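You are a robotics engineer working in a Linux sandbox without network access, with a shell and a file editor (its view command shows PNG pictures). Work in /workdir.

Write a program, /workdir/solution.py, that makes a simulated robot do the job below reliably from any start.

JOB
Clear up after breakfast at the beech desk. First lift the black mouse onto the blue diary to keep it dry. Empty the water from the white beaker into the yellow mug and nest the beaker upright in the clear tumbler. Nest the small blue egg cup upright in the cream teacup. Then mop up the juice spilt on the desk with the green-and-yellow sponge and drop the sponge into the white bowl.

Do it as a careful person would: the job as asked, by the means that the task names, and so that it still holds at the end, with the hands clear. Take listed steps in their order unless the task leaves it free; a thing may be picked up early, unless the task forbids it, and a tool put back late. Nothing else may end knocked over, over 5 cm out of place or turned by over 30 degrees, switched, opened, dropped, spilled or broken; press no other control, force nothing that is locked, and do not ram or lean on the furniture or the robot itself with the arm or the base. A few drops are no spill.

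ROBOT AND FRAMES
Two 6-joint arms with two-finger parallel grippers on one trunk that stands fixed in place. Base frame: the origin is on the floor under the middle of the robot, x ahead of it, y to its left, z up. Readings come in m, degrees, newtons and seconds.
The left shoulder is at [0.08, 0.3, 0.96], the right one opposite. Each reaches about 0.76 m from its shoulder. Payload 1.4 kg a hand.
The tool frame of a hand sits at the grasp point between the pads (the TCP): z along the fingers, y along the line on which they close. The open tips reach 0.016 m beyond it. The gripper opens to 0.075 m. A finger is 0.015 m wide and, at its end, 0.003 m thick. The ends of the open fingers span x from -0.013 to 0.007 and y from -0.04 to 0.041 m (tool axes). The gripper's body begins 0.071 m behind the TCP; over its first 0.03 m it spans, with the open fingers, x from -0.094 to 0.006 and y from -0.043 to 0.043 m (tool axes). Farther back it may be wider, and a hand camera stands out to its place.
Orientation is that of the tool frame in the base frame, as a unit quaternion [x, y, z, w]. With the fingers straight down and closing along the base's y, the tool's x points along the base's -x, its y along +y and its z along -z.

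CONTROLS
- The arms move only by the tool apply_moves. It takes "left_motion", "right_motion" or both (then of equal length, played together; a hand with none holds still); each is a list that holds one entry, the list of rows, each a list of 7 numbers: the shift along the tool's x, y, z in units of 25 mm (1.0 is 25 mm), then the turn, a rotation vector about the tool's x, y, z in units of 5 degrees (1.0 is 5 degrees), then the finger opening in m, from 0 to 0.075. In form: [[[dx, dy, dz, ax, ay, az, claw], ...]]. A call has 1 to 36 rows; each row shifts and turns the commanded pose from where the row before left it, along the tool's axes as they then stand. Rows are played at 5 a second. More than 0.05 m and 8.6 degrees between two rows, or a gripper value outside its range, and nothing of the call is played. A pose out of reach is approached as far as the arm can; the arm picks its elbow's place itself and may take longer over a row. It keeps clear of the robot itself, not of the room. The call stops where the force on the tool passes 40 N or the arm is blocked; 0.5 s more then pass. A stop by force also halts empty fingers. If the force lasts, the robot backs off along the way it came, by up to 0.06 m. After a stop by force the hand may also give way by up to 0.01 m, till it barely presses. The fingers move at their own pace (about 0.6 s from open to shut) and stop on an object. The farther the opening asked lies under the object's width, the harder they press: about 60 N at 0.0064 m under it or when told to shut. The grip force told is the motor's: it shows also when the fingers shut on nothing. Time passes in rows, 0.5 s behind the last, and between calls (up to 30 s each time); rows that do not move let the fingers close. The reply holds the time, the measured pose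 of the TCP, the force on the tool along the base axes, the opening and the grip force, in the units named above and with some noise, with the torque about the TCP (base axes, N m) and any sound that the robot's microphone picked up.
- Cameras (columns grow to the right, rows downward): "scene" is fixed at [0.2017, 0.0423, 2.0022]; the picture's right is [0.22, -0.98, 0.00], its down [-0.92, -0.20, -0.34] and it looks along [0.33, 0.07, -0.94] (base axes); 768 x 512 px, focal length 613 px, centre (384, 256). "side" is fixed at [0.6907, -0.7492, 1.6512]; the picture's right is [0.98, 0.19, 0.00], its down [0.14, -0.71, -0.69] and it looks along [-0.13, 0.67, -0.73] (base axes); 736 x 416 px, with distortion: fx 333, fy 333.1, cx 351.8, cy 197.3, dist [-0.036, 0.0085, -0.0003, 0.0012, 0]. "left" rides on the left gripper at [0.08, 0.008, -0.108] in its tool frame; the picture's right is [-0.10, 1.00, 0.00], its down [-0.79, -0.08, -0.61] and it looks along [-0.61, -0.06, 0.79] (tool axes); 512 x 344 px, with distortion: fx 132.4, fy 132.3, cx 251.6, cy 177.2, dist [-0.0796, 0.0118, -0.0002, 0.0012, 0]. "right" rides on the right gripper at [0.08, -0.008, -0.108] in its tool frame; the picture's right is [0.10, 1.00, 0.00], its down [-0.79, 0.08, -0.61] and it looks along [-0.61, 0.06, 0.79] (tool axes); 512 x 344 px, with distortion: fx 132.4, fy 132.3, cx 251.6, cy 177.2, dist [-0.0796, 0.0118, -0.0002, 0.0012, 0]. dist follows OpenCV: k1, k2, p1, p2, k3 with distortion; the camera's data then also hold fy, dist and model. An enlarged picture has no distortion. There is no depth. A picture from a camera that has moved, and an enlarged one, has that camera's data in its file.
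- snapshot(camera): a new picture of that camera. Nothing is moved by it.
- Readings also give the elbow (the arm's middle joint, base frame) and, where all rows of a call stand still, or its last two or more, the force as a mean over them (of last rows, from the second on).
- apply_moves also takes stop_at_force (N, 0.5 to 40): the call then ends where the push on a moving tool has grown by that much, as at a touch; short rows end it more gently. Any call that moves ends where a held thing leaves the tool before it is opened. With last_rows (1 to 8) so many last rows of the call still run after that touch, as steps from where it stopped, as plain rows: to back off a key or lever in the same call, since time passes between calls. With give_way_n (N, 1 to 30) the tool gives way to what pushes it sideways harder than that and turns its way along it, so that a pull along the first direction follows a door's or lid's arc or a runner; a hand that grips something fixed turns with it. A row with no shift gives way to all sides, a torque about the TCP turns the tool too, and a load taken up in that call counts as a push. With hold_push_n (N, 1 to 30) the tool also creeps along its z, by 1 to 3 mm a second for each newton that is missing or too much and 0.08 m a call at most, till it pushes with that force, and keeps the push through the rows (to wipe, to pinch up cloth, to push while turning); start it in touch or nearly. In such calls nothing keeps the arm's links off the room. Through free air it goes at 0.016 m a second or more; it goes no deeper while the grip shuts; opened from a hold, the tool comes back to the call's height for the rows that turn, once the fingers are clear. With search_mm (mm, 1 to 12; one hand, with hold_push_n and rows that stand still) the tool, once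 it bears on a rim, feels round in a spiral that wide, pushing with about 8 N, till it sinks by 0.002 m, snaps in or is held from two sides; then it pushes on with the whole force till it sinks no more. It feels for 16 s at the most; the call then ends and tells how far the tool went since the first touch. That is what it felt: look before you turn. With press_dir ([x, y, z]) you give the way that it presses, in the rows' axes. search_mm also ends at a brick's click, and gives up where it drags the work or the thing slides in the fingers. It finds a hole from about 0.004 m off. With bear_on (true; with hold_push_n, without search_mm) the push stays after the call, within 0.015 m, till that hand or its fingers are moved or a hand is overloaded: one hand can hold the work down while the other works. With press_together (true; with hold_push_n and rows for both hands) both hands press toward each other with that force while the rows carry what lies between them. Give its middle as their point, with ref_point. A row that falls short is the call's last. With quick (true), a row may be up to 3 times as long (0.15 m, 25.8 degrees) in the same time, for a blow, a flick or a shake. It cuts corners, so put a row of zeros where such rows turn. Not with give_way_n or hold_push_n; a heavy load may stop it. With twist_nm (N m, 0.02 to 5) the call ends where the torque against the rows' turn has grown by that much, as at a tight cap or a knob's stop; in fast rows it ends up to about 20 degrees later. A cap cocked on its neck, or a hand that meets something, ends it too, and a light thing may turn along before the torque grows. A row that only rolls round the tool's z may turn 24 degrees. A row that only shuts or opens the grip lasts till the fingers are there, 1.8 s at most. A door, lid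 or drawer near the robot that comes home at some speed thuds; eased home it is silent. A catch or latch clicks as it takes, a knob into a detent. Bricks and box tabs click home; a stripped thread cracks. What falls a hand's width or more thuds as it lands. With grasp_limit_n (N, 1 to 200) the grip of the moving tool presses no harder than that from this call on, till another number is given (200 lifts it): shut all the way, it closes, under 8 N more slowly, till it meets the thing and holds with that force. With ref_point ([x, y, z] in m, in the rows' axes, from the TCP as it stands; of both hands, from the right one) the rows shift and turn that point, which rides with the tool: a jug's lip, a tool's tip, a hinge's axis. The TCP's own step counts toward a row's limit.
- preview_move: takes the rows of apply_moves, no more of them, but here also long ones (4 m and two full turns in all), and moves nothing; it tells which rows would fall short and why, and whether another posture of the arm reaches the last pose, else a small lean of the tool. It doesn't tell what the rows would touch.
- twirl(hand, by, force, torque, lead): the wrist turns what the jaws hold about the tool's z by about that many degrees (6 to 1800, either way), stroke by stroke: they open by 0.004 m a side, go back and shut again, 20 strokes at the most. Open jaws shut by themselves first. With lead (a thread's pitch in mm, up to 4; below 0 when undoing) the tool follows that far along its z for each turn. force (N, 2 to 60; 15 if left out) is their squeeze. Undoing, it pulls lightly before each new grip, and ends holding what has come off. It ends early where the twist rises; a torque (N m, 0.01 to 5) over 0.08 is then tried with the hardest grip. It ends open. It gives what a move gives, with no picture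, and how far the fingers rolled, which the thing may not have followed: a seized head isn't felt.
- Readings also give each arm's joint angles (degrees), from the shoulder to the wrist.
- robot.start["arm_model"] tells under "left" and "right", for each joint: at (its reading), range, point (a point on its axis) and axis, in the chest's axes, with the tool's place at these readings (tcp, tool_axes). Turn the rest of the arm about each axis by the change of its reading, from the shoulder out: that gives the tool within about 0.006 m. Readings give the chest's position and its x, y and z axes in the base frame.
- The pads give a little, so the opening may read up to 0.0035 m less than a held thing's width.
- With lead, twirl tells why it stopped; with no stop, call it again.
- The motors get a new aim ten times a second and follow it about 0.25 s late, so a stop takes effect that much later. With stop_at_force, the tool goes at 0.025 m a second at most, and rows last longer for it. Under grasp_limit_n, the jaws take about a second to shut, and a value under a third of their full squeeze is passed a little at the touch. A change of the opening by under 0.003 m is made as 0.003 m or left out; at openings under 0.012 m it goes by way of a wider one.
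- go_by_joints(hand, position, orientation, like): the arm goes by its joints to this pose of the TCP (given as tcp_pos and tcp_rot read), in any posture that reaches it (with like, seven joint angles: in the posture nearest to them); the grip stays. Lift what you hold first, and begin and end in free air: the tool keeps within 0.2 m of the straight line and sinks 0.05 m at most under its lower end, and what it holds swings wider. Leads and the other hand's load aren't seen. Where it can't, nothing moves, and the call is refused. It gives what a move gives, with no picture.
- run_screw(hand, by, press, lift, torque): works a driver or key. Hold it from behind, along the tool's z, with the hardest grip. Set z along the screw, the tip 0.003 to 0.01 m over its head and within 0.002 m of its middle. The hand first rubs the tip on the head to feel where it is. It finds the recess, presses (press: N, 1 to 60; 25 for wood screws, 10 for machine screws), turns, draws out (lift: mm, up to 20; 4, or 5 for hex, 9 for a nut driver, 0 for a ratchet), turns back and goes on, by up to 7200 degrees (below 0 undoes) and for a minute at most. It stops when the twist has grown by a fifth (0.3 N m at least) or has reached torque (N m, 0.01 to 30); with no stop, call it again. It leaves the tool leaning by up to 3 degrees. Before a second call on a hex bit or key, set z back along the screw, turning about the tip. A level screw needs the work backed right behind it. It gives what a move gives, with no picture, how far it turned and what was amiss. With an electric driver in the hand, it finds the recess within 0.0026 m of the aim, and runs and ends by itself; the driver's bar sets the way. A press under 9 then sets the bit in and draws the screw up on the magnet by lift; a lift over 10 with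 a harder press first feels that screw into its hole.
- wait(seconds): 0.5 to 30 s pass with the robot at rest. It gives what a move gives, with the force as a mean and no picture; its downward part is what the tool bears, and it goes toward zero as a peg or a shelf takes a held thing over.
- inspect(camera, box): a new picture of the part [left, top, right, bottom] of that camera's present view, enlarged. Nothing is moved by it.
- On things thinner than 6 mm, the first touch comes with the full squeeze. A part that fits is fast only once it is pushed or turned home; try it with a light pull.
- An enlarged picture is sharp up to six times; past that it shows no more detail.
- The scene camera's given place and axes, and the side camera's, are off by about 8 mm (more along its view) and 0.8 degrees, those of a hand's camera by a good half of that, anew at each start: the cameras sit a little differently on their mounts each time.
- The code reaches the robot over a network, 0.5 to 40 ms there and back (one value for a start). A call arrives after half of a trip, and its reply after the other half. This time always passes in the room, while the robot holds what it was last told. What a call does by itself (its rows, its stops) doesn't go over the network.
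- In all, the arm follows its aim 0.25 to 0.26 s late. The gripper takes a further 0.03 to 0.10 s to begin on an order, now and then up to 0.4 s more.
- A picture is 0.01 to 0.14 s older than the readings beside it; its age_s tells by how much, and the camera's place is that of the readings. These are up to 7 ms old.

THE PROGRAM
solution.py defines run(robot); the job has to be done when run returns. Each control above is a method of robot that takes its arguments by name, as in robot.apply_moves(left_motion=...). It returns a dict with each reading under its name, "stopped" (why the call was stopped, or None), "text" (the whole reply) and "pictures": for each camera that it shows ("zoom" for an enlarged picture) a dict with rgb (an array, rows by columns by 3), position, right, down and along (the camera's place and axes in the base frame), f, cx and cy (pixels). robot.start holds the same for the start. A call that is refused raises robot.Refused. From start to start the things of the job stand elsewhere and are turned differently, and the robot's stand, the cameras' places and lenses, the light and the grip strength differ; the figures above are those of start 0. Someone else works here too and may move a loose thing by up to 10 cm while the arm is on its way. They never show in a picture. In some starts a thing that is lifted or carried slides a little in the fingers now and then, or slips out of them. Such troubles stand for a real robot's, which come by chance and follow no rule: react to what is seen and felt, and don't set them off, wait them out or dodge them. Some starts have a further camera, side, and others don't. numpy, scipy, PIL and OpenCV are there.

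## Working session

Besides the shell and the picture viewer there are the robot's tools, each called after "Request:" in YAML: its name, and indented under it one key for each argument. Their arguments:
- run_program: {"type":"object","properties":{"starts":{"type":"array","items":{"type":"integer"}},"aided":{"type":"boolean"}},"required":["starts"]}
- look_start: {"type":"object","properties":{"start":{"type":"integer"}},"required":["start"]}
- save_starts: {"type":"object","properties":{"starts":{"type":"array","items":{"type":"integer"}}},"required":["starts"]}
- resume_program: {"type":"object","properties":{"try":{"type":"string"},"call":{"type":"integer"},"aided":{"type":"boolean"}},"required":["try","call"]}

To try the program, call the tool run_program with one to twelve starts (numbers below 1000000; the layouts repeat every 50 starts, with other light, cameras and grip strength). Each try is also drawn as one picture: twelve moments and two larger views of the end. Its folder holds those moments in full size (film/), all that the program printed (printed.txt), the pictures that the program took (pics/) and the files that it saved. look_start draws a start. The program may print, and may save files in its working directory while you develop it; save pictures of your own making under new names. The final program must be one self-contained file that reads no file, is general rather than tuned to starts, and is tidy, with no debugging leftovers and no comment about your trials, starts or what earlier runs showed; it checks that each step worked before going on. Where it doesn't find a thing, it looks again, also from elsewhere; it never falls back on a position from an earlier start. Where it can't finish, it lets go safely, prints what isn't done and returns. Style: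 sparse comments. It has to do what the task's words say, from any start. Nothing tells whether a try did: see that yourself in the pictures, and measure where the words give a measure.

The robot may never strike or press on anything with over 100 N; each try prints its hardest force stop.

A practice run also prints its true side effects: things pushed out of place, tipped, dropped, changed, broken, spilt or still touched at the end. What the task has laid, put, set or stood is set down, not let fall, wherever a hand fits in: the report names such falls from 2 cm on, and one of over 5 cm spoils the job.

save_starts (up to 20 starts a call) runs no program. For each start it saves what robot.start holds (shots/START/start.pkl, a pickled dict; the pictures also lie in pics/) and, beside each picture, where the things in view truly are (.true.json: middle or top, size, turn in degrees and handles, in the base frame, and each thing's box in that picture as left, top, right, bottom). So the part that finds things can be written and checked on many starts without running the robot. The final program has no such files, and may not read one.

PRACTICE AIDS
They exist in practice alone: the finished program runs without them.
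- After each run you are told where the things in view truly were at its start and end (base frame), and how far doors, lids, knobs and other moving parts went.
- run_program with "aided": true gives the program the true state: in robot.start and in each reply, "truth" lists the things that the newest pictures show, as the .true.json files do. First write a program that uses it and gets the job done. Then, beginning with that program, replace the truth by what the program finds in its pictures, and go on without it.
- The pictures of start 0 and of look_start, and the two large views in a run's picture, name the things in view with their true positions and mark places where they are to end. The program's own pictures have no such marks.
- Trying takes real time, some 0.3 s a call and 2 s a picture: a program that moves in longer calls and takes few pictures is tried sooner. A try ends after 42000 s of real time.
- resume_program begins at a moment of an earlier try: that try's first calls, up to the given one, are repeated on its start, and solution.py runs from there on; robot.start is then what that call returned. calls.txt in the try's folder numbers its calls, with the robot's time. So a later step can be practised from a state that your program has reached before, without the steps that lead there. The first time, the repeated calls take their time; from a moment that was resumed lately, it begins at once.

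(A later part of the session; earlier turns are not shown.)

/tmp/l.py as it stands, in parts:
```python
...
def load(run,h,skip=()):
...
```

```bash
cd /workdir; cat src/h_job.py
```

```text
# ---------------------------------------------------------------- the job

HOSTS = {"mouse": "diary", "beaker": "tumbler", "egg cup": "teacup", "sponge": "bowl"}
PRESS = 0.012
RELAY = 40.0


class Job:
    def __init__(self, robot):
        self.robot = robot
        self.offsets = Offsets()
        self.hands = [Hand(robot, name, self.offsets) for name in ("left", "right")]
        self.scene = Scene()
        self.lift = None
        self.puddle = self.wet = None
        self.rounds = 0
        self.poured = False
        self.doubts = []

    # -- seeing

    def zoom(self, camera, box):
        return self.robot.inspect(camera=camera, box=[int(v) for v in box])["pictures"]["zoom"]

    def overhead(self):
        """The overhead camera's whole view, and enlarged ones of the desk."""
        view, tiles = View(self.robot.snapshot(camera="scene")["pictures"]["scene"]), []
        x, y = grid(np.arange(0.46, 0.79, 0.02), np.arange(-0.6, 0.7, 0.02))
        seen = view.project(np.c_[x, y, 0 * x + DESK + 0.04])
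        for corner in np.array(grid(range(3), range(3))).T * view.size * 0.325:
            if np.all((seen > corner + 8) & (seen < corner + view.size * 0.35 - 8), 1).any():
                tiles.append(View(self.zoom("scene", np.r_[corner, corner + view.size * 0.35])))
        return [view, *tiles]

    def survey(self):
        """Draws the hands back and finds everything from above."""
        for hand in self.hands:
            self.park(hand)
        views = self.overhead()
        if self.lift is None:
            finder = Finder(plan_view(views))
            self.lift = finder.height_error(list(self.locate(finder, {}).values()))
        finder = Finder(plan_view(views, self.lift))
        scene, before = self.scene, self.scene.things
        scene.hosts = {}
        scene.things = self.locate(finder, {})
        self.doubts = [name for name in self.doubts
                       if name in before and name in scene.things and norm(before[name].p - scene.things[name].p) < 0.01]
        scene.view, scene.edge = finder.view, scene.edge or finder.front_edge()
        scene.clutter = finder.clutter(list(scene.things.values()), scene.edge)
        self.find_juice(finder)

    def locate(self, finder, known):
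        """Adds what the finder sees to the things already known."""
        found = dict(known)
        held = [hand.held.name for hand in self.hands if hand.held]
        for name in NAMES:
            if name not in held and name not in found:
                value, guest = finder.guest(name, found.get(HOSTS.get(name)))
                thing = finder.find(name, list(found.values()), value) or guest
                self.scene.hosts.pop(name, None)
                if thing:
                    found[name] = thing
                    if thing is guest:
                        self.scene.hosts[name] = HOSTS[name]
        for name in HANDLE:
            if name in found and name not in known:
                found[name].handle = finder.handle(found[name], list(found.values()))
        return found

    def find_juice(self, finder):
        """Finds the puddle and, once it has been mopped, what is left of it."""
        if self.puddle is not None and (self.wet is not None or not self.rounds):
            return
        patches = finder.wet(list(self.scene.things.values()), self.scene.edge)
        if self.puddle is None:
            self.puddle = self.wet = finder.puddle(patches, list(self.scene.things.values()))
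        else:
            near = [points for points, _ in patches if norm(self.puddle - points.mean(0)).min() < 0.02]
            self.wet = np.concatenate([np.zeros((0, 3)), *near])

    def seek(self, found):
        """Looks over the desk with the hands' cameras till found() holds."""
        for y, hand in itertools.product((0.3, 0.1, 0.5), self.hands):
            if found():
                break
            if hand.held is None:
                self.get_ready(hand)
                place = np.array([0.56, hand.side * y, 1.03])
                hand.travel(self.scene, (place, tool(hand.outward(place), 38)), self.pace(hand), must=True)
                finder = Finder(plan_view([self.look(hand, check=False)]))
                self.scene.things = self.locate(finder, self.scene.things)
                if self.puddle is None:
                    self.find_juice(finder)
                self.park(hand)
        return found()

    def need(self, name):
        if not self.seek(lambda: name in self.scene.things):
            raise Hopeless("the %s is not to be seen" % name)
        return self.scene.things[name]

    def hand_view(self, hand):
        """The hand camera's picture, placed in tool axes, with the hand itself masked."""
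        view = tool_view(self.zoom(hand.name, WIDE_BOX), *hand.read)
        view.p = view.p + hand.mount
        for block in hand_blocks(hand.width):
            paint(view, view.hidden, block)
        return view

    def look_at_load(self, hand, view):
        """Finds how the held thing lies in the fingers: about as before, unless a slide fits much better."""
        best = 0.45, hand.held
        for scale, doubt in ((0.25, 0.0), (1.3, 0.1)):
            seen = copy.copy(view)
            spread = np.diag(np.square([0.006 * scale, 0.001, 0.006 * scale, 0.04 * scale, 0.12 * scale, 0.05 * scale]))
            fit(seen, [hand.held], {}, spread, np.zeros(3), start=search(seen, [hand.held], spread, np.zeros(3)))
            share, size = agreement(seen, [hand.held]).get(hand.held.name, (0, 0))
            if share - doubt > best[0] and size > 20:
                back = view.R @ seen.R.T
                best = share, hand.held.moved(view.p + back @ (hand.held.p - seen.p), back @ hand.held.R)
            if best[0] > 0.85:
                break
        hand.held = best[1]

    def look(self, hand, focus=None, load=True, check=True):
        """Finds the hand's true pose from the things in its picture, and checks that they have stayed."""
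        view = self.hand_view(hand)
        if hand.held:
            if load:
                self.look_at_load(hand, view)
            for piece in hand.held.pieces():
                paint(view, view.hidden, piece)
            view.hidden = cv2.dilate(view.hidden, disc(3))
        spread = self.offsets.fade(hand, hand.q)
        p, R = hand.pose
        place, axes = p + R @ view.p, R @ view.R
        view.p, view.R = place, axes
        things = [thing.moved() for thing in self.scene.things.values()]
        loose = {thing.name: np.array([0.001, 0.001, 0, 0, 0, 0 if thing.name in CUPS else 0.015]) for thing in things}
        for name in loose:
            if name == focus:
                loose[name] *= 2.5
            elif name in self.scene.hosts:
                loose[name] = np.array([0.005] * 3 + [0.08] * 3)
        _, left = fit(view, things, loose, spread, p, start=search(view, things, spread, p))
        shares = agreement(view, things)
        for thing in things if check else ():
            share, size = shares.get(thing.name, (1, 0))
            if thing.name == focus:
                amiss = share < (0.55, 0.3, 0)[self.doubts.count(focus)]
            else:
                settled = thing.name in (*self.doubts, *self.scene.hosts, *self.scene.hosts.values())
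                amiss = share < 0.2 and norm((thing.p - p)[:2]) < 0.13 and not settled
            if amiss and size > 22:
                self.doubts.append(thing.name)
                raise Trouble("the %s is not where it was" % thing.name)
        if sum(share * min(size, 60) for share, size in shares.values()) > 25:
            rotation = view.R @ axes.T
            self.offsets.learn(hand, hand.q, np.r_[view.p - rotation @ (place - p) - p, turn_of(rotation)], left)
            for thing in things:
                if thing.name == focus and shares.get(focus, (0, 0))[0] > 0.4:
                    self.scene.things[focus] = thing
        return view

    def get_ready(self, hand):
        """Finds where the hand's camera sits, and roughly where the hand is."""
        if hand.mount is not None:
            return
        places = np.array([[0.45, hand.side * y, 0.925] for y in np.arange(0.14, 0.5, 0.03)])
        behind = places[:, None] * [1, 1, 0] + [[x, y, DESK] for x in (0.07, 0.11) for y in (-0.08, 0.08)]
        dark = self.scene.things.get("mouse")
        order = np.abs(np.abs(places[:, 1]) - 0.32) - (10 * np.minimum(gap(dark, behind).min(1), 0.04) if dark else 0)
        best = 0, np.zeros(3)
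        for k in np.argsort(order)[:6:2]:
            hand.move((places[k], tool(0, 5)), speed=0.22)
            error, share = mount_error(tool_view(self.zoom(hand.name, FINGER_BOX), *hand.read), hand.width)
            best = max(best, (share, error), key=lambda pair: pair[0])
            if share > 0.6:
                break
        hand.mount = best[1]
        hand.move((np.array([0.53, hand.side * 0.24, 1.0]), tool(-8 * hand.side, 30)), speed=0.22)
        self.look(hand, check=False)

    # -- moving

    def park(self, hand):
        p, R = hand.pose
        goal = np.array([0.3, hand.side * 0.3, 0.96]), tool(0, 15)
        if hand.held:
            goal = np.array([0.35, hand.side * 0.32, 0.97]), about(2, -bearing(np.cross(R[:, 1], UP))) @ R
        if norm(p - goal[0]) < 0.04:
            return
        if self.scene.view is None:
            hand.move(goal, speed=0.22)
        else:
            hand.travel(self.scene, goal, self.pace(hand), must=True)

    def pace(self, hand):
        if hand.held is None:
            return 0.22
        return 0.09 if hand.held.name == "beaker" and not self.poured else 0.15

    def approach(self, hand, aim, focus):
        """Brings the hand to aim(), with a look on the way if that leads down between things."""
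        poses = hand.free_route(self.scene, aim())
        if way_length(*poses[-2:]) > 0.025:
            hand.move(*poses[:-1], speed=self.pace(hand))
            self.look(hand, focus)
            poses = poses[-1:]
        hand.move(*poses[:-1], aim(), speed=min(self.pace(hand), 0.12 if len(poses) == 1 else 1))
        self.look(hand, focus)

    def line_up(self, hand, aim, focus, within=(0.004, 0.002, 0.005), load=True):
        """Goes to aim() till a look finds the hand there: within so much ahead, aside and in height."""
        for _ in range(4):
            hand.move(aim(), speed=0.07)
            self.look(hand, focus, load)
            (p, R), goal = hand.pose, aim()[0]
            miss = np.abs((goal - p) @ about(2, bearing(np.cross(R[:, 1], UP)))) / within
            if miss.max() < 1:
                break
        if miss.max() > 3:
            raise Trouble("the %s hand does not get to its place" % hand.name)

    def following(self, name, p, R):
        """A pose that goes along with a thing as looks find it more exactly."""
        first = self.scene.things.get(name)

        def aim(lift=0.0):
            if first is None:
                return p + UP * lift, R
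            now = self.scene.things[name]
            rotation = now.R @ first.R.T
            return now.p + rotation @ (p - first.p) + UP * lift, rotation @ R
        return aim

    def nudge(self, hand, name, opening, poses):
        aim = self.following(name, *poses[0])
        hand.opening = opening
        self.approach(hand, lambda: aim(0.035), name)
        self.line_up(hand, lambda: aim(0.012), name, (0.005, 0.004, 0.006))
        shift = aim()[0] - poses[0][0] - UP * PRESS
        hand.move((poses[0][0] + shift, poses[0][1]), speed=0.04, pressing=True)
        hand.move(*[(p + shift, R) for p, R in poses[1:]], speed=0.08, pressing=True)
        hand.rise(0.06)

    def easiest(self, scene, name, later, may_nudge=True):
        plans = [(*taking(hand, scene, scene.things[name], later, may_nudge), hand) for hand in self.hands]
        return min(plans, key=lambda plan: plan[0])

    def take(self, name, later):
        """Picks a thing up, so that what comes later is easy. Returns the hand."""
        for hand in self.hands:
            if hand.mount is None:
                self.get_ready(hand)
                self.park(hand)
        for tries_left in range(4, -1, -1):
            self.need(name)
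            cost, grip, nudge, hand = self.easiest(self.scene, name, later, tries_left > 0)
            if cost > 10 and self.make_way(name, later, cost):
                continue
            if cost >= NO / 2:
                raise Hopeless("no hand gets at the %s" % name)
            if grip:
                self.grasp(hand, name, *grip)
                return hand
            self.nudge(hand, name, *nudge)
            self.survey()
        raise Trouble("the %s stays awkward to take" % name)

    def make_way(self, name, later, cost):
        """Moves the egg cup aside if it stands where the hand has to go."""
        thing, cup = self.scene.things[name], self.scene.things.get("egg cup")
        if cup in (None, thing) or cup.name in self.scene.hosts or norm(cup.p - thing.p) > 0.22:
            return False
        easier, _, _, hand = self.easiest(self.scene.without(cup.name), name, later)
        if easier > cost - 5 or self.easiest(self.scene, cup.name, lambda *_: 0)[0] > 7:
            return False
        ahead, aside = grid(np.arange(-0.2, 0.05, 0.02), [-0.03, 0, 0.03])
        lane = thing.p + np.c_[ahead, aside, 0 * ahead] @ about(2, hand.outward(thing.p)).T
        self.set_aside(self.take(cup.name, lambda *_: 0), cup.p, lane)
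        self.survey()
        return True

    def grasp(self, hand, name, p, R):
        aim = self.following(name, p, R)
        hand.opening = OPEN
        self.approach(hand, lambda: aim(HOVER), name)
        self.line_up(hand, lambda: aim(0.032), name)
        self.line_up(hand, aim, name, (0.005, 0.003, 0.004))
        hand.grip(0, grasp_limit_n=GRIP_FORCE[name])
        if hand.width < GRIP_WIDTH[name] * (0.4 if name == "sponge" else 0.8):
            raise Trouble("the fingers missed the %s" % name)
        hand.held, hand.held_width = in_hand(self.scene.things.pop(name), *hand.pose), hand.width
        hand.held.p[1] -= (hand.held.p - hand.held.R[:, 2] * (hand.held.p @ hand.held.R[:, 2]))[1]
        self.scene.hosts.pop(name, None)
        hand.rise(0.03, 0.06)
        self.look(hand)

    def put(self, hand, host):
        """Stands the held thing on or in a host and lets go."""
        cost, over, _, _ = placing(hand, self.scene, hand.held, host)
        if cost > NO / 2:
            raise Trouble("the %s is out of reach" % host.name)
        self.approach(hand, self.following(host.name, *over), host.name)
        host = self.scene.things.get(host.name, host)
        cost, over, there, short = placing(hand, self.scene, hand.held, host, hand.pose[1])
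        if cost > NO / 2:
            raise Trouble("the hand does not fit by the %s" % host.name)
        seat = self.following(host.name, *hand.carried_at(there))

        def aim(lift):
            return hand_pose(hand.held, *seat(lift))

        clear, snug = over[0][2] - there[0][2], host.name in ("teacup", "tumbler")
        within = (0.003, 0.003, 0.005) if snug else (0.006, 0.006, 0.006)
        self.line_up(hand, lambda: aim(clear - 0.008), host.name, within)
        if snug and clear > 0.045:
            self.line_up(hand, lambda: aim(0.02), host.name, within, load=False)
        hand.move(aim(0 if short else -0.003), speed=0.05, pressing=True)
        thing, hand.held = hand.carried(), None
        self.scene.things[thing.name] = thing
        hand.grip(hand.width + 0.011 if snug else OPEN)
        hand.rise(0.06, 0.08)
        hand.opening = OPEN

    def set_aside(self, hand, toward, avoid=()):
        avoid = np.array([*avoid, *(() if self.puddle is None else self.puddle[::7])])
        spot = parking_spot(hand, self.scene, hand.held, toward * [1, 1, 0] + UP * DESK, avoid)
        if spot is None:
            raise Trouble("there is no room to put the %s down" % hand.held.name)
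        self.put(hand, spot)

    def pour(self, hand, plan):
        def poses():
            return list(zip(*pour_poses(hand.held, self.scene.things["mug"], *plan)))

        self.approach(hand, lambda: poses()[0], "mug")
        self.line_up(hand, lambda: poses()[0], "mug", (0.005, 0.005, 0.007))
        try:
            hand.move(poses()[1], speed=0.1)
            self.look(hand, "mug")
            hand.move(*poses()[2:], speed=0.075)
            for _ in range(3):
                self.robot.wait(seconds=1.5)
                self.look(hand, check=False)
                self.poured = hand.carried().R[2, 2] < np.cos(np.radians(TILTS[-1] - 7))
                if self.poured:
                    break
                hand.move(poses()[-1], speed=0.06)
        finally:
            tilt = np.degrees(np.arccos(hand.carried().R[2, 2]))
            hand.move(*poses()[:max(np.sum(TILTS < tilt - 5), 1)][::-1], speed=0.2)
        if not self.poured:
            raise Trouble("the beaker did not tip far enough")

    def wipe(self, hand, R, first, last):
        def at(place, height):
            return hand_pose(hand.held, place + UP * height, R)

        self.approach(hand, lambda: at(first, 0.025), None)
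        beyond = 0.005 * unit(last - first)
        hand.move(at(first, -0.008), speed=0.04, pressing=True)
        hand.move(at(last + beyond, -0.008), speed=0.04, pressing=True)
        hand.move(at(first - beyond, -0.008), speed=0.04, pressing=True)
        hand.rise(0.03, 0.06)

    def still_wet(self):
        return self.puddle is None or self.wet is None or len(self.wet) > 0

    def mop(self, hand):
        while self.still_wet() and self.rounds < 4:
            R, ends = strokes(hand, self.scene, self.wet)
            for first, last in ends:
                self.wipe(hand, R, first, last)
            self.wet, self.rounds = None, self.rounds + 1
            self.survey()

    # -- the steps

    def effort(self, hand, scene, held):
        """The cost of what is still to be done with a held thing; it is high if the other hand has to take over."""
        cost = min(placing(hand, scene, held, scene.things[HOSTS[held.name]])[0], RELAY)
        if held.name == "beaker" and not self.poured:
            cost += min(pouring(hand, scene, held, scene.things["mug"])[0], 2 * RELAY)
        return cost

    def advance(self, name):
        """Takes a thing, uses it and puts it in its place, as far as one hand can."""
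        self.need(HOSTS[name])
        to_pour = name == "beaker" and not self.poured
        if to_pour:
            self.need("mug")
        if name == "sponge":
            self.seek(lambda: self.puddle is not None)
        hand = next((hand for hand in self.hands if hand.held), None) or self.take(name, self.effort)
        if hand.held.name != name:
            return self.set_aside(hand, hand.pose[0])
        if to_pour:
            cost, plan = pouring(hand, self.scene, hand.held, self.need("mug"))
            if cost > NO / 2:
                return self.set_aside(hand, self.need("mug").p * [1, 0, 1])
            self.pour(hand, plan)
        if name == "sponge" and self.puddle is not None:
            self.mop(hand)
        host = self.need(HOSTS[name])
        if placing(hand, self.scene, hand.held, host)[0] > NO / 2:
            return self.set_aside(hand, host.p * [1, 0, 1])
        return self.put(hand, host)

    def recover(self):
        """After a trouble: empty fingers open, and a low hand rises."""
        for hand in self.hands:
            if hand.held and hand.width < 0.55 * hand.held_width:
                hand.held = None
            with contextlib.suppress(Trouble):
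                if hand.held is None and hand.width < 0.07:
                    hand.grip(OPEN if hand.opening < 0.01 else hand.opening)
                if hand.pose[0][2] < DESK + 0.1:
                    hand.rise(0.045, 0.06)
                hand.opening = hand.opening if hand.held else OPEN

    def step(self, name):
        """Goes on till the overhead picture shows the thing in its place. Returns what is amiss, if anything."""
        amiss, self.doubts, fresh = "it did not stay there", [], self.scene.view is not None
        for _ in range(8):
            try:
                if not fresh:
                    self.survey()
                fresh = False
                if not any(hand.held for hand in self.hands):
                    self.need(name)
                    if self.scene.hosts.get(name) == HOSTS[name]:
                        return None
                self.advance(name)
            except (Trouble, self.robot.Refused) as trouble:
                amiss = str(trouble)
                self.recover()
                if isinstance(trouble, Hopeless):
                    break
        self.let_go()
        return amiss

    def let_go(self):
        """Sets down whatever is still held, and draws the hands back."""
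        for hand in self.hands:
            for _ in range(3):
                try:
                    if hand.held:
                        self.set_aside(hand, hand.pose[0])
                    self.survey()
                    break
                except (Trouble, self.robot.Refused):
                    self.recover()

    def run(self):
        reasons = {name: self.step(name) for name in HOSTS}
        undone = ["the %s is not on or in the %s (%s)" % (name, host, reasons[name] or "it is not seen there at the end")
                  for name, host in HOSTS.items() if self.scene.hosts.get(name) != host]
        undone += ["the beaker is not emptied"] * (not self.poured) + ["the juice is not all mopped up"] * self.still_wet()
        print("Not done: " + "; ".join(undone) if undone else "All done.")


def run(robot):
    Job(robot).run()
```

```bash
cd /workdir; cat lib/tail.py; cat tools/brief.sh; ls tools exp
```

```text
# ===== dev harness =====
import pickle, time, traceback, sys, os
np.set_printoptions(precision=1,suppress=True,linewidth=200)
_L=open('log.txt','w'); _N=[0]; _T=[0.]
def log(*a): print('%6.1f'%_T[0],*a,file=_L,flush=True)
def hpb(R):
    h=np.degrees(np.arctan2(-R[0,1],R[1,1])); L=about(2,-h)@R@DOWN; return np.array([h,np.degrees(np.arctan2(-L[0,2],L[0,0])),np.degrees(np.arcsin(R[2,1]))])
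def _draw(view,things):
    img=np.clip(view.rgb*1.3,0,255).astype(np.uint8)[...,::-1].copy(); img[view.hidden>.5,0]=np.minimum(img[view.hidden>.5,0].astype(int)+40,255)
    for t in things:
        P=tumbler_lines(view,t)[0] if t.name=='tumbler' else outline(view,t)[0]
        for u in view.project(P): cv2.circle(img,tuple(np.round(u*4).astype(int)),3,(255,0,255),-1,shift=2)
    return img
_ag=agreement; _last=[]
def agreement(view,things,only=None):
    r=_ag(view,things,only)
    if only is None and view.size[0]<900: _last.append((_draw(view,things),r))
    return r
def _wrap(cls,name,before=None,after=None):
    f=getattr(cls,name)
    def g(self,*a,**k):
        st=before(self,*a,**k) if before else None
        try: r=f(self,*a,**k); return r
        finally:
            if after: after(self,st,*a,**k)
    setattr(cls,name,g)
def _lb(job,hand,focus=None,*a,**k): _last.clear(); return hand.pose,(job.scene.things[focus].p if focus in job.scene.things else None),hand.held
def _la(job,st,hand,focus=None,*a,**k):
    _N[0]+=1; (p0,R0),f0,h0=st; p,R=hand.pose
    if _last: cv2.imwrite('look%03d.jpg'%_N[0],np.minimum(_last[0][0],_last[-1][0])//2+np.maximum(_last[0][0],_last[-1][0])//2 if len(_last)>1 else _last[0][0])
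    s='look%03d %s d%s r%s'%(_N[0],hand.name[0],(p-p0)*1000,np.degrees(turn_of(R@R0.T)))
    if f0 is not None and focus in job.scene.things: s+=' f%s'%((job.scene.things[focus].p-f0)[:2]*1000)
    if h0 is not None and hand.held: 
        o=lambda h:h.p-h.R[:,2]*(h.p@h.R[:,2]); s+=' held%s%s w%.1f'%(-(hand.held.R.T@hand.held.p)*1000,np.degrees(turn_of(hand.held.R@h0.R.T)),hand.width*1000)
    log(s,' '.join('%s:%.2f/%d'%(n[:3],a,b) for _,r in _last for n,(a,b) in r.items() if b>15))
_wrap(Job,'look',_lb,_la)
def _ma(hand,st,*poses,**k):
    p,R=hand.pose; log('  move',hand.name[0],len(poses),poses[-1][0]*1000,hpb(poses[-1][1]),'err',(p-poses[-1][0])*1000,'%.1f'%np.degrees(norm(turn_of(R.T@poses[-1][1]))),'F',np.array(hand.reading[hand.name+'_contact_force']))
_wrap(Hand,'move',None,_ma)
_wrap(Hand,'grip',None,lambda h,st,o,*a,**k:log('  grip',h.name[0],'%.1f -> %.1f F %.1f'%(o*1000,h.width*1000,h.reading[h.name+'_gripper_force'])))
def _sa(job,st):
    _N[0]+=1; sc=job.scene
    if sc.view is None: return
    im=_draw(sc.view,list(sc.things.values()))
    if job.wet is not None:
        for u in sc.view.project(job.wet): im[int(round(u[1])),int(round(u[0]))]=(255,255,0)
    cv2.imwrite('survey%03d.jpg'%_N[0],im)
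    log('survey%03d'%_N[0],list(sc.hosts),'wet',None if job.wet is None else len(job.wet),'missing',[n for n in NAMES if n not in sc.things],' '.join('%s(%.0f,%.0f%s)'%(n[:3],*t.p[:2]*1000,'' if n in CUPS else ',%.0f'%t.yaw) for n,t in sc.things.items()))
_wrap(Job,'survey',None,_sa)
for _n in ('nudge','grasp','put','pour','mop','set_aside','wipe'): _wrap(Job,_n,lambda j,h,*a,_n=_n,**k:log('==',_n,h.name,a[0] if a and isinstance(a[0],str) else getattr(a[0],'name','') if a else ''))
_ti=Trouble.__init__
def _tinit(self,*a): log('!! Trouble',*a); _ti(self,*a)
Trouble.__init__=_tinit
class Spy:
    def __init__(s,r): s.r=r; s.start=r.start; s.Refused=r.Refused; s.pics=[]; s.moves=[]; s.cost={}
    def __getattr__(s,n):
        f=getattr(s.r,n)
        def g(**k):
            t0=time.time(); r=f(**k); c=s.cost.setdefault(n+k.get('camera','')[:1],[0,0]); c[0]+=1; c[1]+=int(time.time()-t0+.5)
            if n not in('inspect','preview_move'): s.moves.append((n,k,{a:b for a,b in r.items() if a not in('pictures','truth')}))
            _T[0]=r.get('time',_T[0]) or _T[0]
            if n in('inspect','snapshot'): s.pics.append((_T[0],_N[0]+1,k,r['pictures'],r.get('truth')))
            for key in r:
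                if 'sound' in key and r[key]: log('SOUND',r[key])
            return r
        return g
def film(job,tag,hand=None,half=0.13,cams=('side','scene')):
    "outside views of the hand"
    p=hand.pose[0] if hand is not None and not isinstance(hand,np.ndarray) else hand
    for c in cams:
        if c in job.robot.start['pictures']:
            v=View(job.robot.start['pictures'][c]); u=v.project(p); d=half*v.f/v.depth(p)
            box=np.clip(np.r_[u-d,u+d],0,np.r_[v.size,v.size]-1)
            try: cv2.imwrite('film_%s_%s.jpg'%(tag,c),job.zoom(c,box)['rgb'][...,::-1])
            except Exception as e: log('film',e)
EXTRA
def run(robot):
    spy=Spy(robot); t0=time.time()
    try: main(Job(spy))
    except Exception: log(traceback.format_exc()); print(traceback.format_exc()[-600:])
    finally: pickle.dump([p for p in spy.pics if p[2]['camera']!='side'],open('pics.pkl','wb')); pickle.dump((spy.moves,{a:b for a,b in robot.start.items() if a!='pictures'}),open('moves.pkl','wb')); log(spy.cost); print('sim %.0f real %.0f'%(_T[0],time.time()-t0))
for r in "$@"; do echo "--- $r"; awk '/==|!!|SOUND|Error|Traceback/{sub(/^ +/,""); printf "%s; ", substr($0,1,70)} /grip . 0.0/{printf "w%s; ",$6} / survey/{match($0,/wet [A-Za-z0-9]+ missing \[[^]]*\]/); s=substr($0,RSTART,RLENGTH); sub(/ missing \[\]/,"",s); printf "[%s %s]\n",$2,s}' $r/log.txt | sed 's/== //g; s/survey/s/'; done
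exp:
e1.py
e2.py
e3.py
e4.py
e5.py

tools:
after.py
brief.sh
mont.py
plan_all.py
relocate.py
surveys.py
```

```bash
cd /workdir; head -c 9000 runs/015_start1/log.txt | tail -c 100; grep -n "== put" runs/015_start1/log.txt | head; sed -n '/== put left bowl/,+45p' runs/015_start1/log.txt | head -60 | cut -c1-220
```

```text
.1 -0.4 80.4][-0.   0.4  0.1] w62.2 bea:0.90/68 spo:0.61/52 mug:0.92/47 bow:0.93/29 tea:0.48/19 tum:48:  79.6 == put right diary
84: 135.2 == put left tumbler
110: 166.7 == put right teacup
188: 287.0 == put left bowl
206: 335.5 == put left bowl
224: 399.3 == put left bowl
242: 471.2 == put left bowl
260: 535.3 == put left bowl
278: 598.9 == put left bowl
296: 668.3 == put left bowl
 287.0 == put left bowl
 299.1   move l 2 [623.6 557.  950. ] [23.3 54.1  1.8] err [-332.3 -240.5   16.9] 26.3 F [-0.1 -1.3  0.5]
 299.1 look065 l d[0.3 0.9 0.9] r[ 0.1  0.  -0.1] f[-0.   0.5] held[-0.   2.2 30.5][ 0.1  0.2 -0. ] w35.9 spo:0.68/49 spo:0.72/49 bow:0.84/30 mou:0.78/24 dia:0.78/26
 303.6   move l 1 [660.  574.1 908.6] [23.3 54.1  1.8] err [-344.3 -193.8  -38.8] 5.9 F [-0.2 -0.4  2.4]
 303.6 look066 l d[ 0.9 -1.7 -0.7] r[-0.2  0.1 -0.2] f[0. 0.] held[ 0.5  1.8 30.1][ 0.   0.1 -0.3] w35.9 spo:0.65/50 spo:0.71/48 bea:0.94/18 mug:0.98/30 egg:0.45/17
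 310.5   move l 1 [658.9 573.8 900.1] [17.2 54.4  2. ] err [-342.7 -178.4  -46.2] 1.2 F [-0.7 -2.4  0.8]
 310.5 look067 l d[ 0.6 -0.2 -0.2] r[0.  0.  0.2] f[0. 0.] held[-0.2  1.6 30.6][-0.  -0.3  0.1] w35.9 spo:0.53/50 spo:0.57/48 bea:0.91/23 mug:0.94/30
 317.3   move l 1 [659.4 574.2 900.6] [17.2 54.1  1.9] err [-339.9 -174.3  -37. ] 1.1 F [ 1.   0.3 -2.8]
 317.3 look068 l d[ 0.6 -0.2 -0.2] r[-0. -0. -0.] f[0. 0.] held[-0.4  1.6 29. ][ 1.3 -1.  -1.9] w35.9 spo:0.60/50 spo:0.72/50 bea:0.89/27 mug:0.95/31
 324.2   move l 1 [659.7 574.2 899. ] [17.2 53.   4.2] err [-342.2 -173.2  -44.1] 1.6 F [-1.4  1.2  2.7]
 324.2 look069 l d[0.6 0.4 0.1] r[ 0.  -0.1  0.2] f[0. 0.] held[-0.4  1.5 29. ][ 0.  -0.2 -0.1] w35.9 spo:0.64/51 spo:0.62/52 bea:0.84/25 mug:0.92/30
 331.1   move l 1 [659.7 574.3 899. ] [17.2 52.9  4.3] err [-343.5 -174.7  -42.5] 1.6 F [-2.5  1.6 -0.4]
 331.1 look070 l d[ 0.3 -0.  -0.1] r[-0. -0.  0.] f[0. 0.] held[-0.6  1.5 29.8][-1.   0.3  2.2] w35.9 spo:0.59/51 spo:0.71/50 bea:0.82/24 mug:0.99/31
 331.1 !! Trouble the left hand does not get to its place
 333.4   move l 1 [316.4 399.5 901.5] [17.1 53.5  2.8] err [-5.2  6.   8.5] 1.8 F [ 1.  -1.5 -3.1]
 335.5   move l 3 [350. 320. 970.] [ 0.  54.4  1.3] err [-57.6  -6.6   3.6] 1.1 F [ 0.6  3.4 -0.5]
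 335.5 survey071 ['beaker', 'egg cup', 'mouse'] wet 0 missing ['sponge'] dia(572,-392,4) bow(659,575) tea(662,-102) mug(661,35) tum(585,262) bea(591,263) egg(661,-100) mou(578,-388,15)
 335.5 == mop left 
 335.5 == put left bowl
 361.4   move l 2 [623.6 557.4 950. ] [23.7 53.2  1.9] err [-318.1 -178.   -66.2] 2.1 F [ 4.1 -1.7  0.1]
 361.4 look072 l d[-0.5 -0.3  0.1] r[ 0.3  0.1 -0.4] f[0. 0.] held[-0.6  1.  29.6][ 0.   0.2 -0.2] w35.9 spo:0.71/49 spo:0.72/50 bea:0.96/27 mug:0.89/33
 366.3   move l 1 [660.  574.1 907.8] [23.7 53.2  1.9] err [-350.1 -184.5  -40.1] 1.1 F [-0.1 -1.   2.6]
 366.3 look073 l d[ 0.6 -0.3  0.1] r[-0.1 -0.1  0.1] f[0. 0.] held[-0.8  1.1 29.7][ 0.  -0.1  0.1] w35.9 spo:0.59/50 spo:0.67/51 bea:0.89/28 mug:0.96/37
 373.4   move l 1 [660.  574.4 899.7] [23.6 53.3  2. ] err [-349.3 -184.1  -33.3] 1.1 F [ 1.8 -0.5  0.9]
 373.4 look074 l d[ 0.6 -0.3 -0. ] r[-0.  0. -0.] f[0. 0.] held[-1.1  1.  29.7][ 0.   0.1 -0. ] w35.9 spo:0.59/50 spo:0.64/51 bea:0.89/28 mug:0.95/37
 380.4   move l 1 [660.2 574.6 899.7] [23.6 53.5  2.1] err [-348.8 -183.4  -35.1] 0.7 F [-0.9 -1.5  1.6]
 380.4 look075 l d[ 0.3 -0.1  0. ] r[-0.1  0.  -0. ] f[0. 0.] held[-0.8  1.1 29.7][ 0.1 -0.1 -0.1] w35.9 spo:0.58/51 spo:0.57/49 bea:0.86/28 mug:0.99/37
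 387.5   move l 1 [660.  574.5 899.7] [23.7 53.4  2.2] err [-350.  -181.1  -36.1] 0.4 F [0.8 0.3 0.3]
 387.5 look076 l d[ 0.3  0.1 -0. ] r[-0.   0.   0.1] f[0. 0.] held[-0.9  1.2 29.7][ 0.1  0.1 -0. ] w35.9 spo:0.63/50 spo:0.72/52 bea:0.86/28 mug:0.99/37
 394.5   move l 1 [660.1 574.4 899.7] [23.7 53.4  2.2] err [-347.  -180.8  -34.5] 0.9 F [-0.2  0.   1.2]
 394.5 look077 l d[0.3 0.2 0. ] r[-0.  -0.   0.1] f[0. 0.] held[-1.1  0.9 29.8][-0.  -0.  -0.1] w35.9 spo:0.58/50 spo:0.63/51 bea:0.90/29 mug:0.95/37
 394.5 !! Trouble the left hand does not get to its place
 396.8   move l 1 [313.4 393.8 910.3] [23.9 54.3  1.8] err [-9.6  0.4 13.1] 1.2 F [ 1.5  0.2 -4.6]
 399.3   move l 3 [350. 320. 970.] [-0.  54.9  0.8] err [-54.7 -12.5   6.7] 1.0 F [-1.5 -1.9 -4.7]
 399.3 survey078 ['beaker', 'egg cup', 'mouse'] wet 0 missing ['sponge'] dia(572,-392,4) bow(659,575) tea(662,-102) mug(661,35) tum(585,262) bea(589,263) egg(661,-100) mou(578,-388,15)
 399.3 == mop left 
 399.3 == put left bowl
 425.4   move l 2 [623.8 558.1 950. ] [23.6 53.4  2.3] err [-319.2 -190.1  -57.2] 2.6 F [0.1 0.3 1. ]
 425.4 look079 l d[-0.9  0.   0.3] r[ 0.1  0.1 -0.4] f[0. 0.] held[-0.5  1.2 29.5][ 0.1  0.1 -0.1] w35.9 spo:0.70/50 spo:0.74/50 bea:0.94/18 mug:0.96/32
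 430.3   move l 1 [660.1 574.7 907.8] [23.6 53.4  2.3] err [-349.4 -194.7  -35.5] 1.1 F [-0.4  0.8 -0.9]
 430.3 look080 l d[ 0.6 -0.3 -0.2] r[ 0.  -0.1  0.2] f[0. 0.] held[-0.9  1.4 29.8][ 0.1 -0.1  0. ] w35.9 spo:0.63/50 spo:0.59/51 bea:0.93/28 mug:0.96/37
 437.4   move l 1 [660.1 574.2 899.8] [23.7 53.5  2.4] err [-350.  -189.5  -35.3] 0.5 F [ 1.5 -1.7 -0.2]
 437.4 look081 l d[ 0.5 -0.4  0. ] r[ 0.  -0.1 -0. ] f[0. 0.] held[ 0.5  1.5 29.7][ 1.2  0.2 -2.6] w35.9 spo:0.59/51 spo:0.69/51 bea:0.89/28 mug:0.99/36
 444.4   move l 1 [659.  573.6 899.7] [23.1 53.6  5.2] err [-350.2 -189.5  -35.1] 0.7 F [-1.1  1.   0.2]
 444.4 look082 l d[0.6 0.2 0. ] r[ 0.  -0.   0.2] f[0. 0.] held[ 0.1  1.8 30.1][ 0.  -0.1  0.1] w35.9 spo:0.56/51 spo:0.63/50 bea:0.89/28 mug:0.99/36
 451.5   move l 1 [659.5 573.4 900.1] [23.3 53.5  5.1] err [-348.2 -184.1  -29.5] 0.9 F [ 0.2 -1.7 -1.1]
 471.2 == put left bowl
 497.6   move l 2 [622.5 557.  950. ] [17.1 53.8  5.4] err [-311.1 -194.6  -39.9] 2.5 F [-1.1 -0.6  1.4]
 497.6 look086 l d[-1.5  0.5 -0.6] r[-0.4  0.5  0.1] f[ 0.6 -0.6] held[ 1.3  2.7 30.3][ 0.1 -1.   0.1] w35.9 spo:0.70/49 spo:0.72/48 mug:0.96/27 egg:0.56/24
 502.6   move l 1 [659.5 572.9 908. ] [17.1 53.8  5.4] err [-345.  -200.2  -30.7] 0.9 F [ 1.7 -2.1  1.7]
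 502.6 look087 l d[ 0.6 -0.2  0.2] r[ 0.3 -0.2 -0. ] f[0. 0.] held[ 1.5  2.2 29.9][-0.   0.5 -0.1] w35.9 spo:0.77/50 spo:0.72/50 bea:1.00/16 mug:0.97/29 egg:0.50/24
 509.8   move l 1 [658.7 571.9 899.9] [17.2 53.4  5.5] err [-346.9 -195.3  -31.4] 0.3 F [-1.9 -0.5  1.3]
 509.8 look088 l d[ 0.6 -0.  -0.1] r[-0.1 -0.   0. ] f[0. 0.] held[ 1.4  2.2 30.4][-0.  -0.4  0.1] w35.9 spo:0.57/50 spo:0.61/50 bea:0.94/16 mug:0.95/29 egg:0.40/24
 516.9   move l 1 [658.8 572.  900.4] [17.2 53.   5.4] err [-348.7 -193.7  -22.9] 0.9 F [ 1.4 -0.9 -3.6]
 516.9 look089 l d[ 0.3 -0.1 -0.2] r[ 0.1  0.  -0. ] f[0. 0.] held[ 1.9  2.  29. ][-0.3 -0.4 -0.1] w35.9 spo:0.57/50 spo:0.67/50 bea:1.00/17 mug:0.95/28 egg:0.51/20
 524.0   move l 1 [658.2 572.  899. ] [16.9 52.6  5.3] err [-347.3 -193.2  -32.6] 0.6 F [2.2 0.8 0.7]
 524.0 look090 l d[0.5 0.3 0.2] r[-0.  -0.1  0.3] f[0. 0.] held[ 1.4  2.5 30.4][0.  0.1 0.1] w35.9 spo:0.68/50 spo:0.61/50 mug:0.95/29 egg:0.58/25
 531.1   move l 1 [658.8 571.7 900.4] [17.  52.7  5.2] err [-347.2 -194.2  -18.2] 1.1 F [-2.3 -1.1 -1.6]
 531.1 look091 l d[-0.2 -0.1 -0.2] r[ 0.1  0.1 -0.3] f[0. 0.] held[ 1.4  1.9 29.8][-0.1  0.6 -0.1] w35.9 spo:0.73/49 spo:0.73/48 bea:1.00/16 mug:0.99/28 egg:0.57/25
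 531.1 !! Trouble the left hand does not get to its place
```

```bash
cd /workdir; sed -n '128,190p' runs/015_start1/log.txt | cut -c1-200; grep -n "err \[ *-\?[0-9]\{3\}" runs/015_start4/log.txt | head -3
```

```text
 194.7 look047 l d[ 0.2 -0.5 -0.8] r[ 1.2 -0.1  0.3] f[-0.7 -0.3] bea:0.83/69 spo:0.81/69 mug:0.64/16
 196.2   move l 1 [708.7 327.  847.5] [-23.5  55.   -0. ] err [ 0.8 -0.4  1. ] 0.2 F [-0.3 -0.1  2.3]
 196.2 look048 l d[-0.3 -1.9 -0.6] r[ 0.2  0.1 -0.2] f[-1.1  2. ] bea:0.99/49 spo:0.70/66 mug:0.53/17
 198.2   move l 1 [707.7 329.1 823.5] [-23.4  55.    0. ] err [ 3.6 -1.   8.3] 1.0 F [-1.4 -1.1  2.8]
 202.3   move l 8 [665.3 379.5 823.5] [21.6 55.   0. ] err [ 8.1 -5.1  8.2] 2.3 F [ 1.2 -0.2 -1.3]
 204.2   move l 1 [673.4 374.4 891.7] [20.7 56.8 -1.1] err [ 1.2 -2.  -2.1] 0.2 F [ 5.3  1.  -2.4]
 207.6   move l 3 [300. 300. 960.] [-0. 15.  0.] err [-0.5 -0.4  2.2] 0.6 F [3.6 0.6 1.2]
 207.6 survey049 ['beaker', 'egg cup', 'mouse'] wet 842 missing [] dia(572,-392,4) bow(659,575) tea(662,-102) mug(661,35) tum(585,262) bea(591,263) egg(661,-100) mou(578,-388,15) spo(682,379,134)
 207.6 == nudge left sponge
 217.3   move l 2 [634.5 371.5 930. ] [14. 45.  0.] err [1.5 0.4 0.7] 0.1 F [-3.2 -1.4  0. ]
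 217.3 look050 l d[-0.9 -1.3  2. ] r[-0.2 -0.1 -0.1] f[-0.  -0.7] bea:0.86/59 spo:0.96/52 bow:0.91/83 tum:0.49/51
 219.3   move l 1 [674.2 375.7 871.9] [14. 45. -0.] err [-0.5  1.2  0.6] 0.3 F [-9.3 -1.7  0.7]
 219.3 look051 l d[ 1.1 -0.3  0.5] r[-0.1  0.1  0.1] f[0.2 0.3] bea:1.00/36 spo:0.91/65 bow:0.83/73
 220.8   move l 1 [674.4 376.  848.9] [14.3 45.  -0. ] err [-0.2  1.1  0.1] 0.4 F [ 0.  -0.2  0.9]
 220.8 look052 l d[ 0.4  0.  -0.3] r[0.  0.2 0. ] f[0.6 0.3] bea:0.96/36 spo:0.86/60 bow:0.80/71
 222.6   move l 1 [675.  376.3 824.9] [14. 45.  0.] err [3.9 1.3 9. ] 1.3 F [ 0.  -0.8  4.4]
 225.7   move l 8 [600.2 423.2 824.9] [44. 45.  0.] err [10.8 -2.2  9.9] 2.9 F [-2.8 -0.6 -0.2]
 227.6   move l 1 [611.  421.  894.8] [43.6 47.1 -2. ] err [ 1.3 -2.9 -1.7] 0.5 F [ 4.6  0.7 -1.3]
 230.8   move l 3 [300. 300. 960.] [-0. 15.  0.] err [-0.6 -0.6  0.3] 0.3 F [3.5 0.8 1.5]
 230.8 survey053 ['beaker', 'egg cup', 'mouse'] wet 842 missing [] dia(572,-392,4) bow(659,575) tea(662,-102) mug(661,35) tum(585,262) bea(591,263) egg(661,-100) mou(578,-388,15) spo(617,425,165)
 230.8 == grasp left sponge
 235.7   move l 2 [616.6 425.2 930. ] [-14.6  55.   -0. ] err [-1.6  0.9 -1. ] 0.3 F [-4.9 -2.6  0.1]
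 235.7 look054 l d[-0.6  2.3 -1.1] r[-0.3 -0.2 -0.2] f[-0.7 -0.1] spo:1.00/66 bow:0.74/76 bea:0.74/75
 237.5   move l 1 [615.9 425.1 868.5] [-14.8  55.    0. ] err [0.4 0.4 0.8] 0.1 F [0.9 0.9 3.2]
 237.5 look055 l d[-0.1  1.1 -0.2] r[0.7 0.1 0.2] f[ 0.7 -0.3] spo:0.87/72 bow:0.89/85 bea:0.90/71
 239.0   move l 1 [616.5 424.7 845.5] [-15.  55.   0.] err [-0.2  2.  -0.1] 0.4 F [-0.8  0.5  1.3]
 239.0 look056 l d[ 0.5 -1.  -0.6] r[ 0.4 -0.1  0.1] f[-0.7  0.2] spo:0.75/66 bow:0.81/82 bea:0.89/65
 240.7   move l 1 [615.9 424.9 813.5] [-15.9  55.    0. ] err [-0.9 -0.6 -1.2] 0.3 F [0.2 1.4 1.8]
 240.7 look057 l d[ 0.8 -0.6  1.5] r[-0.5  0.4 -0.1] f[ 1.7 -1.1] spo:0.76/43 bow:0.68/63 bea:0.82/47
 245.6   grip l 0.0 -> 38.8 F 7.8
 247.3   move l 1 [618.  422.7 846.7] [-16.3  55.2  -0.4] err [ 0.1 -2.5 -4.2] 0.6 F [-1.2 -1.3 -2.3]
 247.3 look058 l d[-0.1  1.3 -1.7] r[0.  0.1 0. ] held[-1.2  0.5 27.8][ 0.1 -0.8  0.1] w35.9 spo:0.62/48 spo:0.67/50 bow:0.68/79 bea:0.89/60
 247.3 == mop left 
 247.3 == wipe left 
 251.0   move l 3 [585.4 354.7 842.8] [-46.   54.4  -0.5] err [0.7 2.2 1.7] 0.4 F [-2.4  0.   0.8]
 251.0 look059 l d[-0.5 -0.8 -0.2] r[ 0.8 -0.3 -0.3] held[-0.8  1.3 29.1][ 0.1 -1.6  0.1] w35.9 spo:0.55/51 spo:0.58/50 dia:0.88/19
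 253.2   move l 1 [584.5 354.4 811.1] [-45.8  52.7  -0.5] err [ 0.2 -0.5  6.4] 0.8 F [-4.1 -0.2  1.7]
 255.8   move l 1 [619.9 389.8 811.1] [-45.8  52.7  -0.5] err [-0.6 -3.3  6.6] 1.5 F [-5.9 -3.5  1.2]
 258.3   move l 1 [581.  350.9 811.1] [-45.8  52.7  -0.5] err [7.4 5.1 7.7] 2.4 F [ 7.8  3.7 -0.8]
 260.2   move l 1 [588.4 356.  848.8] [-45.9  53.8   1.7] err [-0.6  2.   0.9] 0.2 F [ 7.3  2.6 -0.6]
 260.2 == wipe left 
 262.2   move l 2 [498.7 340.2 844.1] [-45.8  52.7  -0.5] err [-0.8 -0.4 -0.8] 0.5 F [ 1.4  0.4 -2. ]
 262.2 look060 l d[-0.1 -0.1 -0.3] r[-0.   0.1  0.4] held[-0.6  1.2 29. ][ 0.   0.1 -0.1] w35.9 spo:0.61/50 spo:0.61/51 dia:0.83/16
 263.7   move l 1 [538.5 344.  844. ] [-45.8  52.8  -0.4] err [-1.2 -1.2  0.9] 0.2 F [-4.8 -1.8  1.5]
 263.7 look061 l d[-0.1 -0.1  0.3] r[-0.3 -0.  -0.1] held[ 0.1  1.7 29. ][ 0.1 -0.1  0.1] w35.9 spo:0.61/51 spo:0.50/50 dia:0.80/17
 265.9   move l 1 [537.7 344.2 811. ] [-45.7  52.7  -0.5] err [ 1.4 -0.4  6.2] 0.4 F [-0.7 -0.2  3.7]
 269.1   move l 1 [594.3 400.7 811. ] [-45.7  52.7  -0.5] err [ 0.8 -6.2  6.2] 1.7 F [-9.3 -5.6  2.7]
 272.4   move l 1 [534.2 340.6 811. ] [-45.7  52.7  -0.5] err [8.6 3.4 8. ] 2.3 F [ 4.2  2.2 -1.2]
 274.3   move l 1 [542.8 344.  849. ] [-46.   53.7   1.6] err [ 1.1  1.4 -0.1] 0.2 F [ 3.3  0.2 -2.9]
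 274.3 == wipe left 
 275.9   move l 2 [522.7 350.4 844. ] [-45.7  52.7  -0.5] err [ 0.8  0.5 -1.1] 0.3 F [-4.6 -2.1  1.5]
 275.9 look062 l d[-0.  -0.   0.1] r[-0.1 -0.  -0. ] held[-0.7  1.7 30.1][ 1.3  2.1 -1.9] w35.9 spo:0.53/50 spo:0.64/51 dia:0.83/19
 277.4   move l 1 [563.  354.2 845.1] [-45.7  54.8   1.8] err [1.5 0.7 0.7] 0.2 F [ 0.5 -0.2  0.8]
 277.4 look063 l d[-0.  -0.   0.1] r[-0.1 -0.  -0. ] held[-0.5  1.9 30.6][ 0.  -0.7  0. ] w35.9 spo:0.57/50 spo:0.62/50 dia:0.74/19
 279.6   move l 1 [562.7 354.3 812.6] [-45.7  54.1   1.8] err [ 0.7 -1.   4.5] 0.7 F [-3.3  1.2  3.4]
 280.8   move l 1 [562.7 354.3 812.6] [-45.7  54.1   1.8] err [ 0.7 -1.1  4.5] 0.8 F [-2.9  1.7  3.1]
 281.9   move l 1 [562.7 354.3 812.6] [-45.7  54.1   1.8] err [ 0.7 -1.1  4.5] 0.8 F [-3.3  0.4  2.1]
 283.6   move l 1 [563.4 353.2 847.1] [-46.2  54.6   2.2] err [-0.7 -1.  -1.2] 0.3 F [ 0.4  0.9 -3.2]
 287.0   move l 3 [350. 320. 970.] [-0.  54.6  2. ] err [-70.1  -4.6   2.9] 4.5 F [0.7 3.2 1.9]
 287.0 survey064 ['beaker', 'egg cup', 'mouse'] wet 0 missing ['sponge'] dia(572,-392,4) bow(659,575) tea(662,-102) mug(661,35) tum(585,262) bea(589,263) egg(661,-100) mou(578,-388,15)
 287.0 == put left bowl
 299.1   move l 2 [623.6 557.  950. ] [23.3 54.1  1.8] err [-332.3 -240.5   16.9] 26.3 F [-0.1 -1.3  0.5]
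 299.1 look065 l d[0.3 0.9 0.9] r[ 0.1  0.  -0.1] f[-0.   0.5] held[-0.   2.2 30.5][ 0.1  0.2 -0. ] w35.9 spo:0.68/49 spo:0.72/49 bow:0.84/30 mou:0.78/24 dia:0.78/26
171: 256.1   move l 2 [603.9 503.9 950. ] [22.7 51.8  0.6] err [-318.2 -201.    21.7] 21.6 F [ 1.  -0.7  0.7]
173: 269.0   move l 1 [641.3 517.7 913.2] [22.7 51.8  0.6] err [-331.4 -166.9  -40.7] 5.7 F [-0.5  0.9  1.3]
175: 275.5   move l 1 [641.2 517.3 905.4] [16.8 51.6  0.6] err [-330.6 -162.2  -37.5] 1.4 F [ 0.4 -1.5  2.1]
```

```bash
cd /workdir; export OMP_NUM_THREADS=1; cat > /tmp/b.py <<'E'
import pickle,sys,numpy as np
np.set_printoptions(precision=3,suppress=True,linewidth=200)
m,st=pickle.load(open(sys.argv[1]+'/moves.pkl','rb'))
t0,t1=float(sys.argv[2]),float(sys.argv[3])
for n,k,r in m:
    if t0<=r.get('time',0)<=t1 and n=='apply_moves':
        key=[a for a in k if 'motion' in a][0]; h=key.split('_')[0]
        print(r['time'],len(k[key][0]),np.array(k[key][0]).sum(0)[:6],r['stopped'],r[h+'_joint angles'],r[h+'_tcp_pos'])
        print('   ',r['text'][:400].replace('\n',' | '))
E
python3 /tmp/b.py runs/015_start1 283 304
```

```text
283.6 6 [-1.758  0.249 -0.988 -0.063 -0.337  0.348] None [-17.0, 37.8, 0.0, 96.1, 10.3, 44.6, -48.6] [0.5673, 0.3556, 0.8513]
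    time: 283.6 | left_tcp_pos: [0.5673, 0.3556, 0.8513] | left_tcp_rot: [0.353, 0.812, -0.156, 0.437] | left_contact_force: [0.4, 0.9, -3.2] | left_wrist_torque: [0.02, -0.02, 0.02] | left_width: 0.0359 | left_gripper_force: 7.6 | left_joint angles: [-17.0, 37.8, 0.0, 96.1, 10.3, 44.6, -48.6] | left_elbow: [0.234, 0.3531, 1.1691] | right_tcp_pos: [0.3107, -0.293, 0.9702] | right_tcp_rot: [-0.016, 0.984, 0.024, 0.176] | ri
287.0 19 [-1.04  -6.913 -7.519 -7.495  0.346 -5.653] None [-10.6, -56.4, 0.0, 151.0, 28.6, 79.5, -9.4] [0.2856, 0.3185, 0.979]
    time: 287.0 | left_tcp_pos: [0.2856, 0.3185, 0.979] | left_tcp_rot: [0.034, 0.877, 0.003, 0.48] | left_contact_force: [0.7, 3.2, 1.9] | left_wrist_torque: [0.04, -0.06, -0.09] | left_width: 0.0359 | left_gripper_force: 6.9 | left_joint angles: [-10.6, -56.4, 0.0, 151.0, 28.6, 79.5, -9.4] | left_elbow: [-0.1359, 0.2631, 1.1058] | left hand out of reach, approached as far as the arm can: row 14 (row 14: the arm would
289.4 36 [-7.025  5.927 12.266 -4.265  0.48  -3.015] None [-10.6, -56.4, 0.0, 151.0, 28.6, 79.5, -9.4] [0.2856, 0.3184, 0.9789]
    time: 289.4 | left_tcp_pos: [0.2856, 0.3184, 0.9789] | left_tcp_rot: [0.034, 0.877, 0.003, 0.48] | left_contact_force: [0.3, 1.6, 1.0] | left_wrist_torque: [0.04, -0.05, -0.03] | left_width: 0.0359 | left_gripper_force: 7.2 | left_joint angles: [-10.6, -56.4, 0.0, 151.0, 28.6, 79.5, -9.4] | left_elbow: [-0.1359, 0.2631, 1.1058] | left hand out of reach, approached as far as the arm can: row 1 (row 1: the arm would 
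297.1 36 [-0.272  0.068  0.491 -0.156  0.014 -0.113] None [-8.7, -52.3, 0.0, 151.1, 25.3, 81.8, -7.5] [0.2964, 0.3181, 0.973]
    time: 297.1 | left_tcp_pos: [0.2964, 0.3181, 0.973] | left_tcp_rot: [0.024, 0.881, 0.003, 0.472] | left_contact_force: [-0.9, 3.2, 0.6] | left_wrist_torque: [0.0, 0.09, -0.1] | left_width: 0.0359 | left_gripper_force: 7.4 | left_joint angles: [-8.7, -52.3, 0.0, 151.1, 25.3, 81.8, -7.5] | left_elbow: [-0.1271, 0.2709, 1.122] | right_tcp_pos: [0.3105, -0.293, 0.9702] | right_tcp_rot: [-0.017, 0.984, 0.025, 0.176] | right
299.1 7 [ 0.017  0.016  0.034 -0.024  0.002 -0.017] None [-9.2, -52.0, 0.0, 151.1, 24.9, 81.5, -7.5] [0.2972, 0.3196, 0.973]
    time: 299.1 | left_tcp_pos: [0.2972, 0.3196, 0.973] | left_tcp_rot: [0.021, 0.881, 0.004, 0.473] | left_contact_force: [-0.1, -1.3, 0.5] | left_wrist_torque: [-0.01, 0.06, 0.06] | left_width: 0.0359 | left_gripper_force: 7.2 | left_joint angles: [-9.2, -52.0, 0.0, 151.1, 24.9, 81.5, -7.5] | left_elbow: [-0.1262, 0.2701, 1.1221] | right_tcp_pos: [0.3105, -0.293, 0.9702] | right_tcp_rot: [-0.017, 0.984, 0.025, 0.176] | r
303.6 19 [ 2.736  2.496  3.223 -3.438  0.004 -2.441] None [-16.6, -28.6, 0.0, 168.4, -16.8, 92.1, 0.5] [0.3215, 0.384, 0.8755]
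    time: 303.6 | left_tcp_pos: [0.3215, 0.384, 0.8755] | left_tcp_rot: [-0.139, 0.868, 0.083, 0.47] | left_contact_force: [-0.2, -0.4, 2.4] | left_wrist_torque: [0.01, 0.04, -0.11] | left_width: 0.0359 | left_gripper_force: 7.4 | left_joint angles: [-16.6, -28.6, 0.0, 168.4, -16.8, 92.1, 0.5] | left_elbow: [-0.0421, 0.2701, 1.1918] | right_tcp_pos: [0.3105, -0.293, 0.9702] | right_tcp_rot: [-0.017, 0.984, 0.025, 0.176] | 
```

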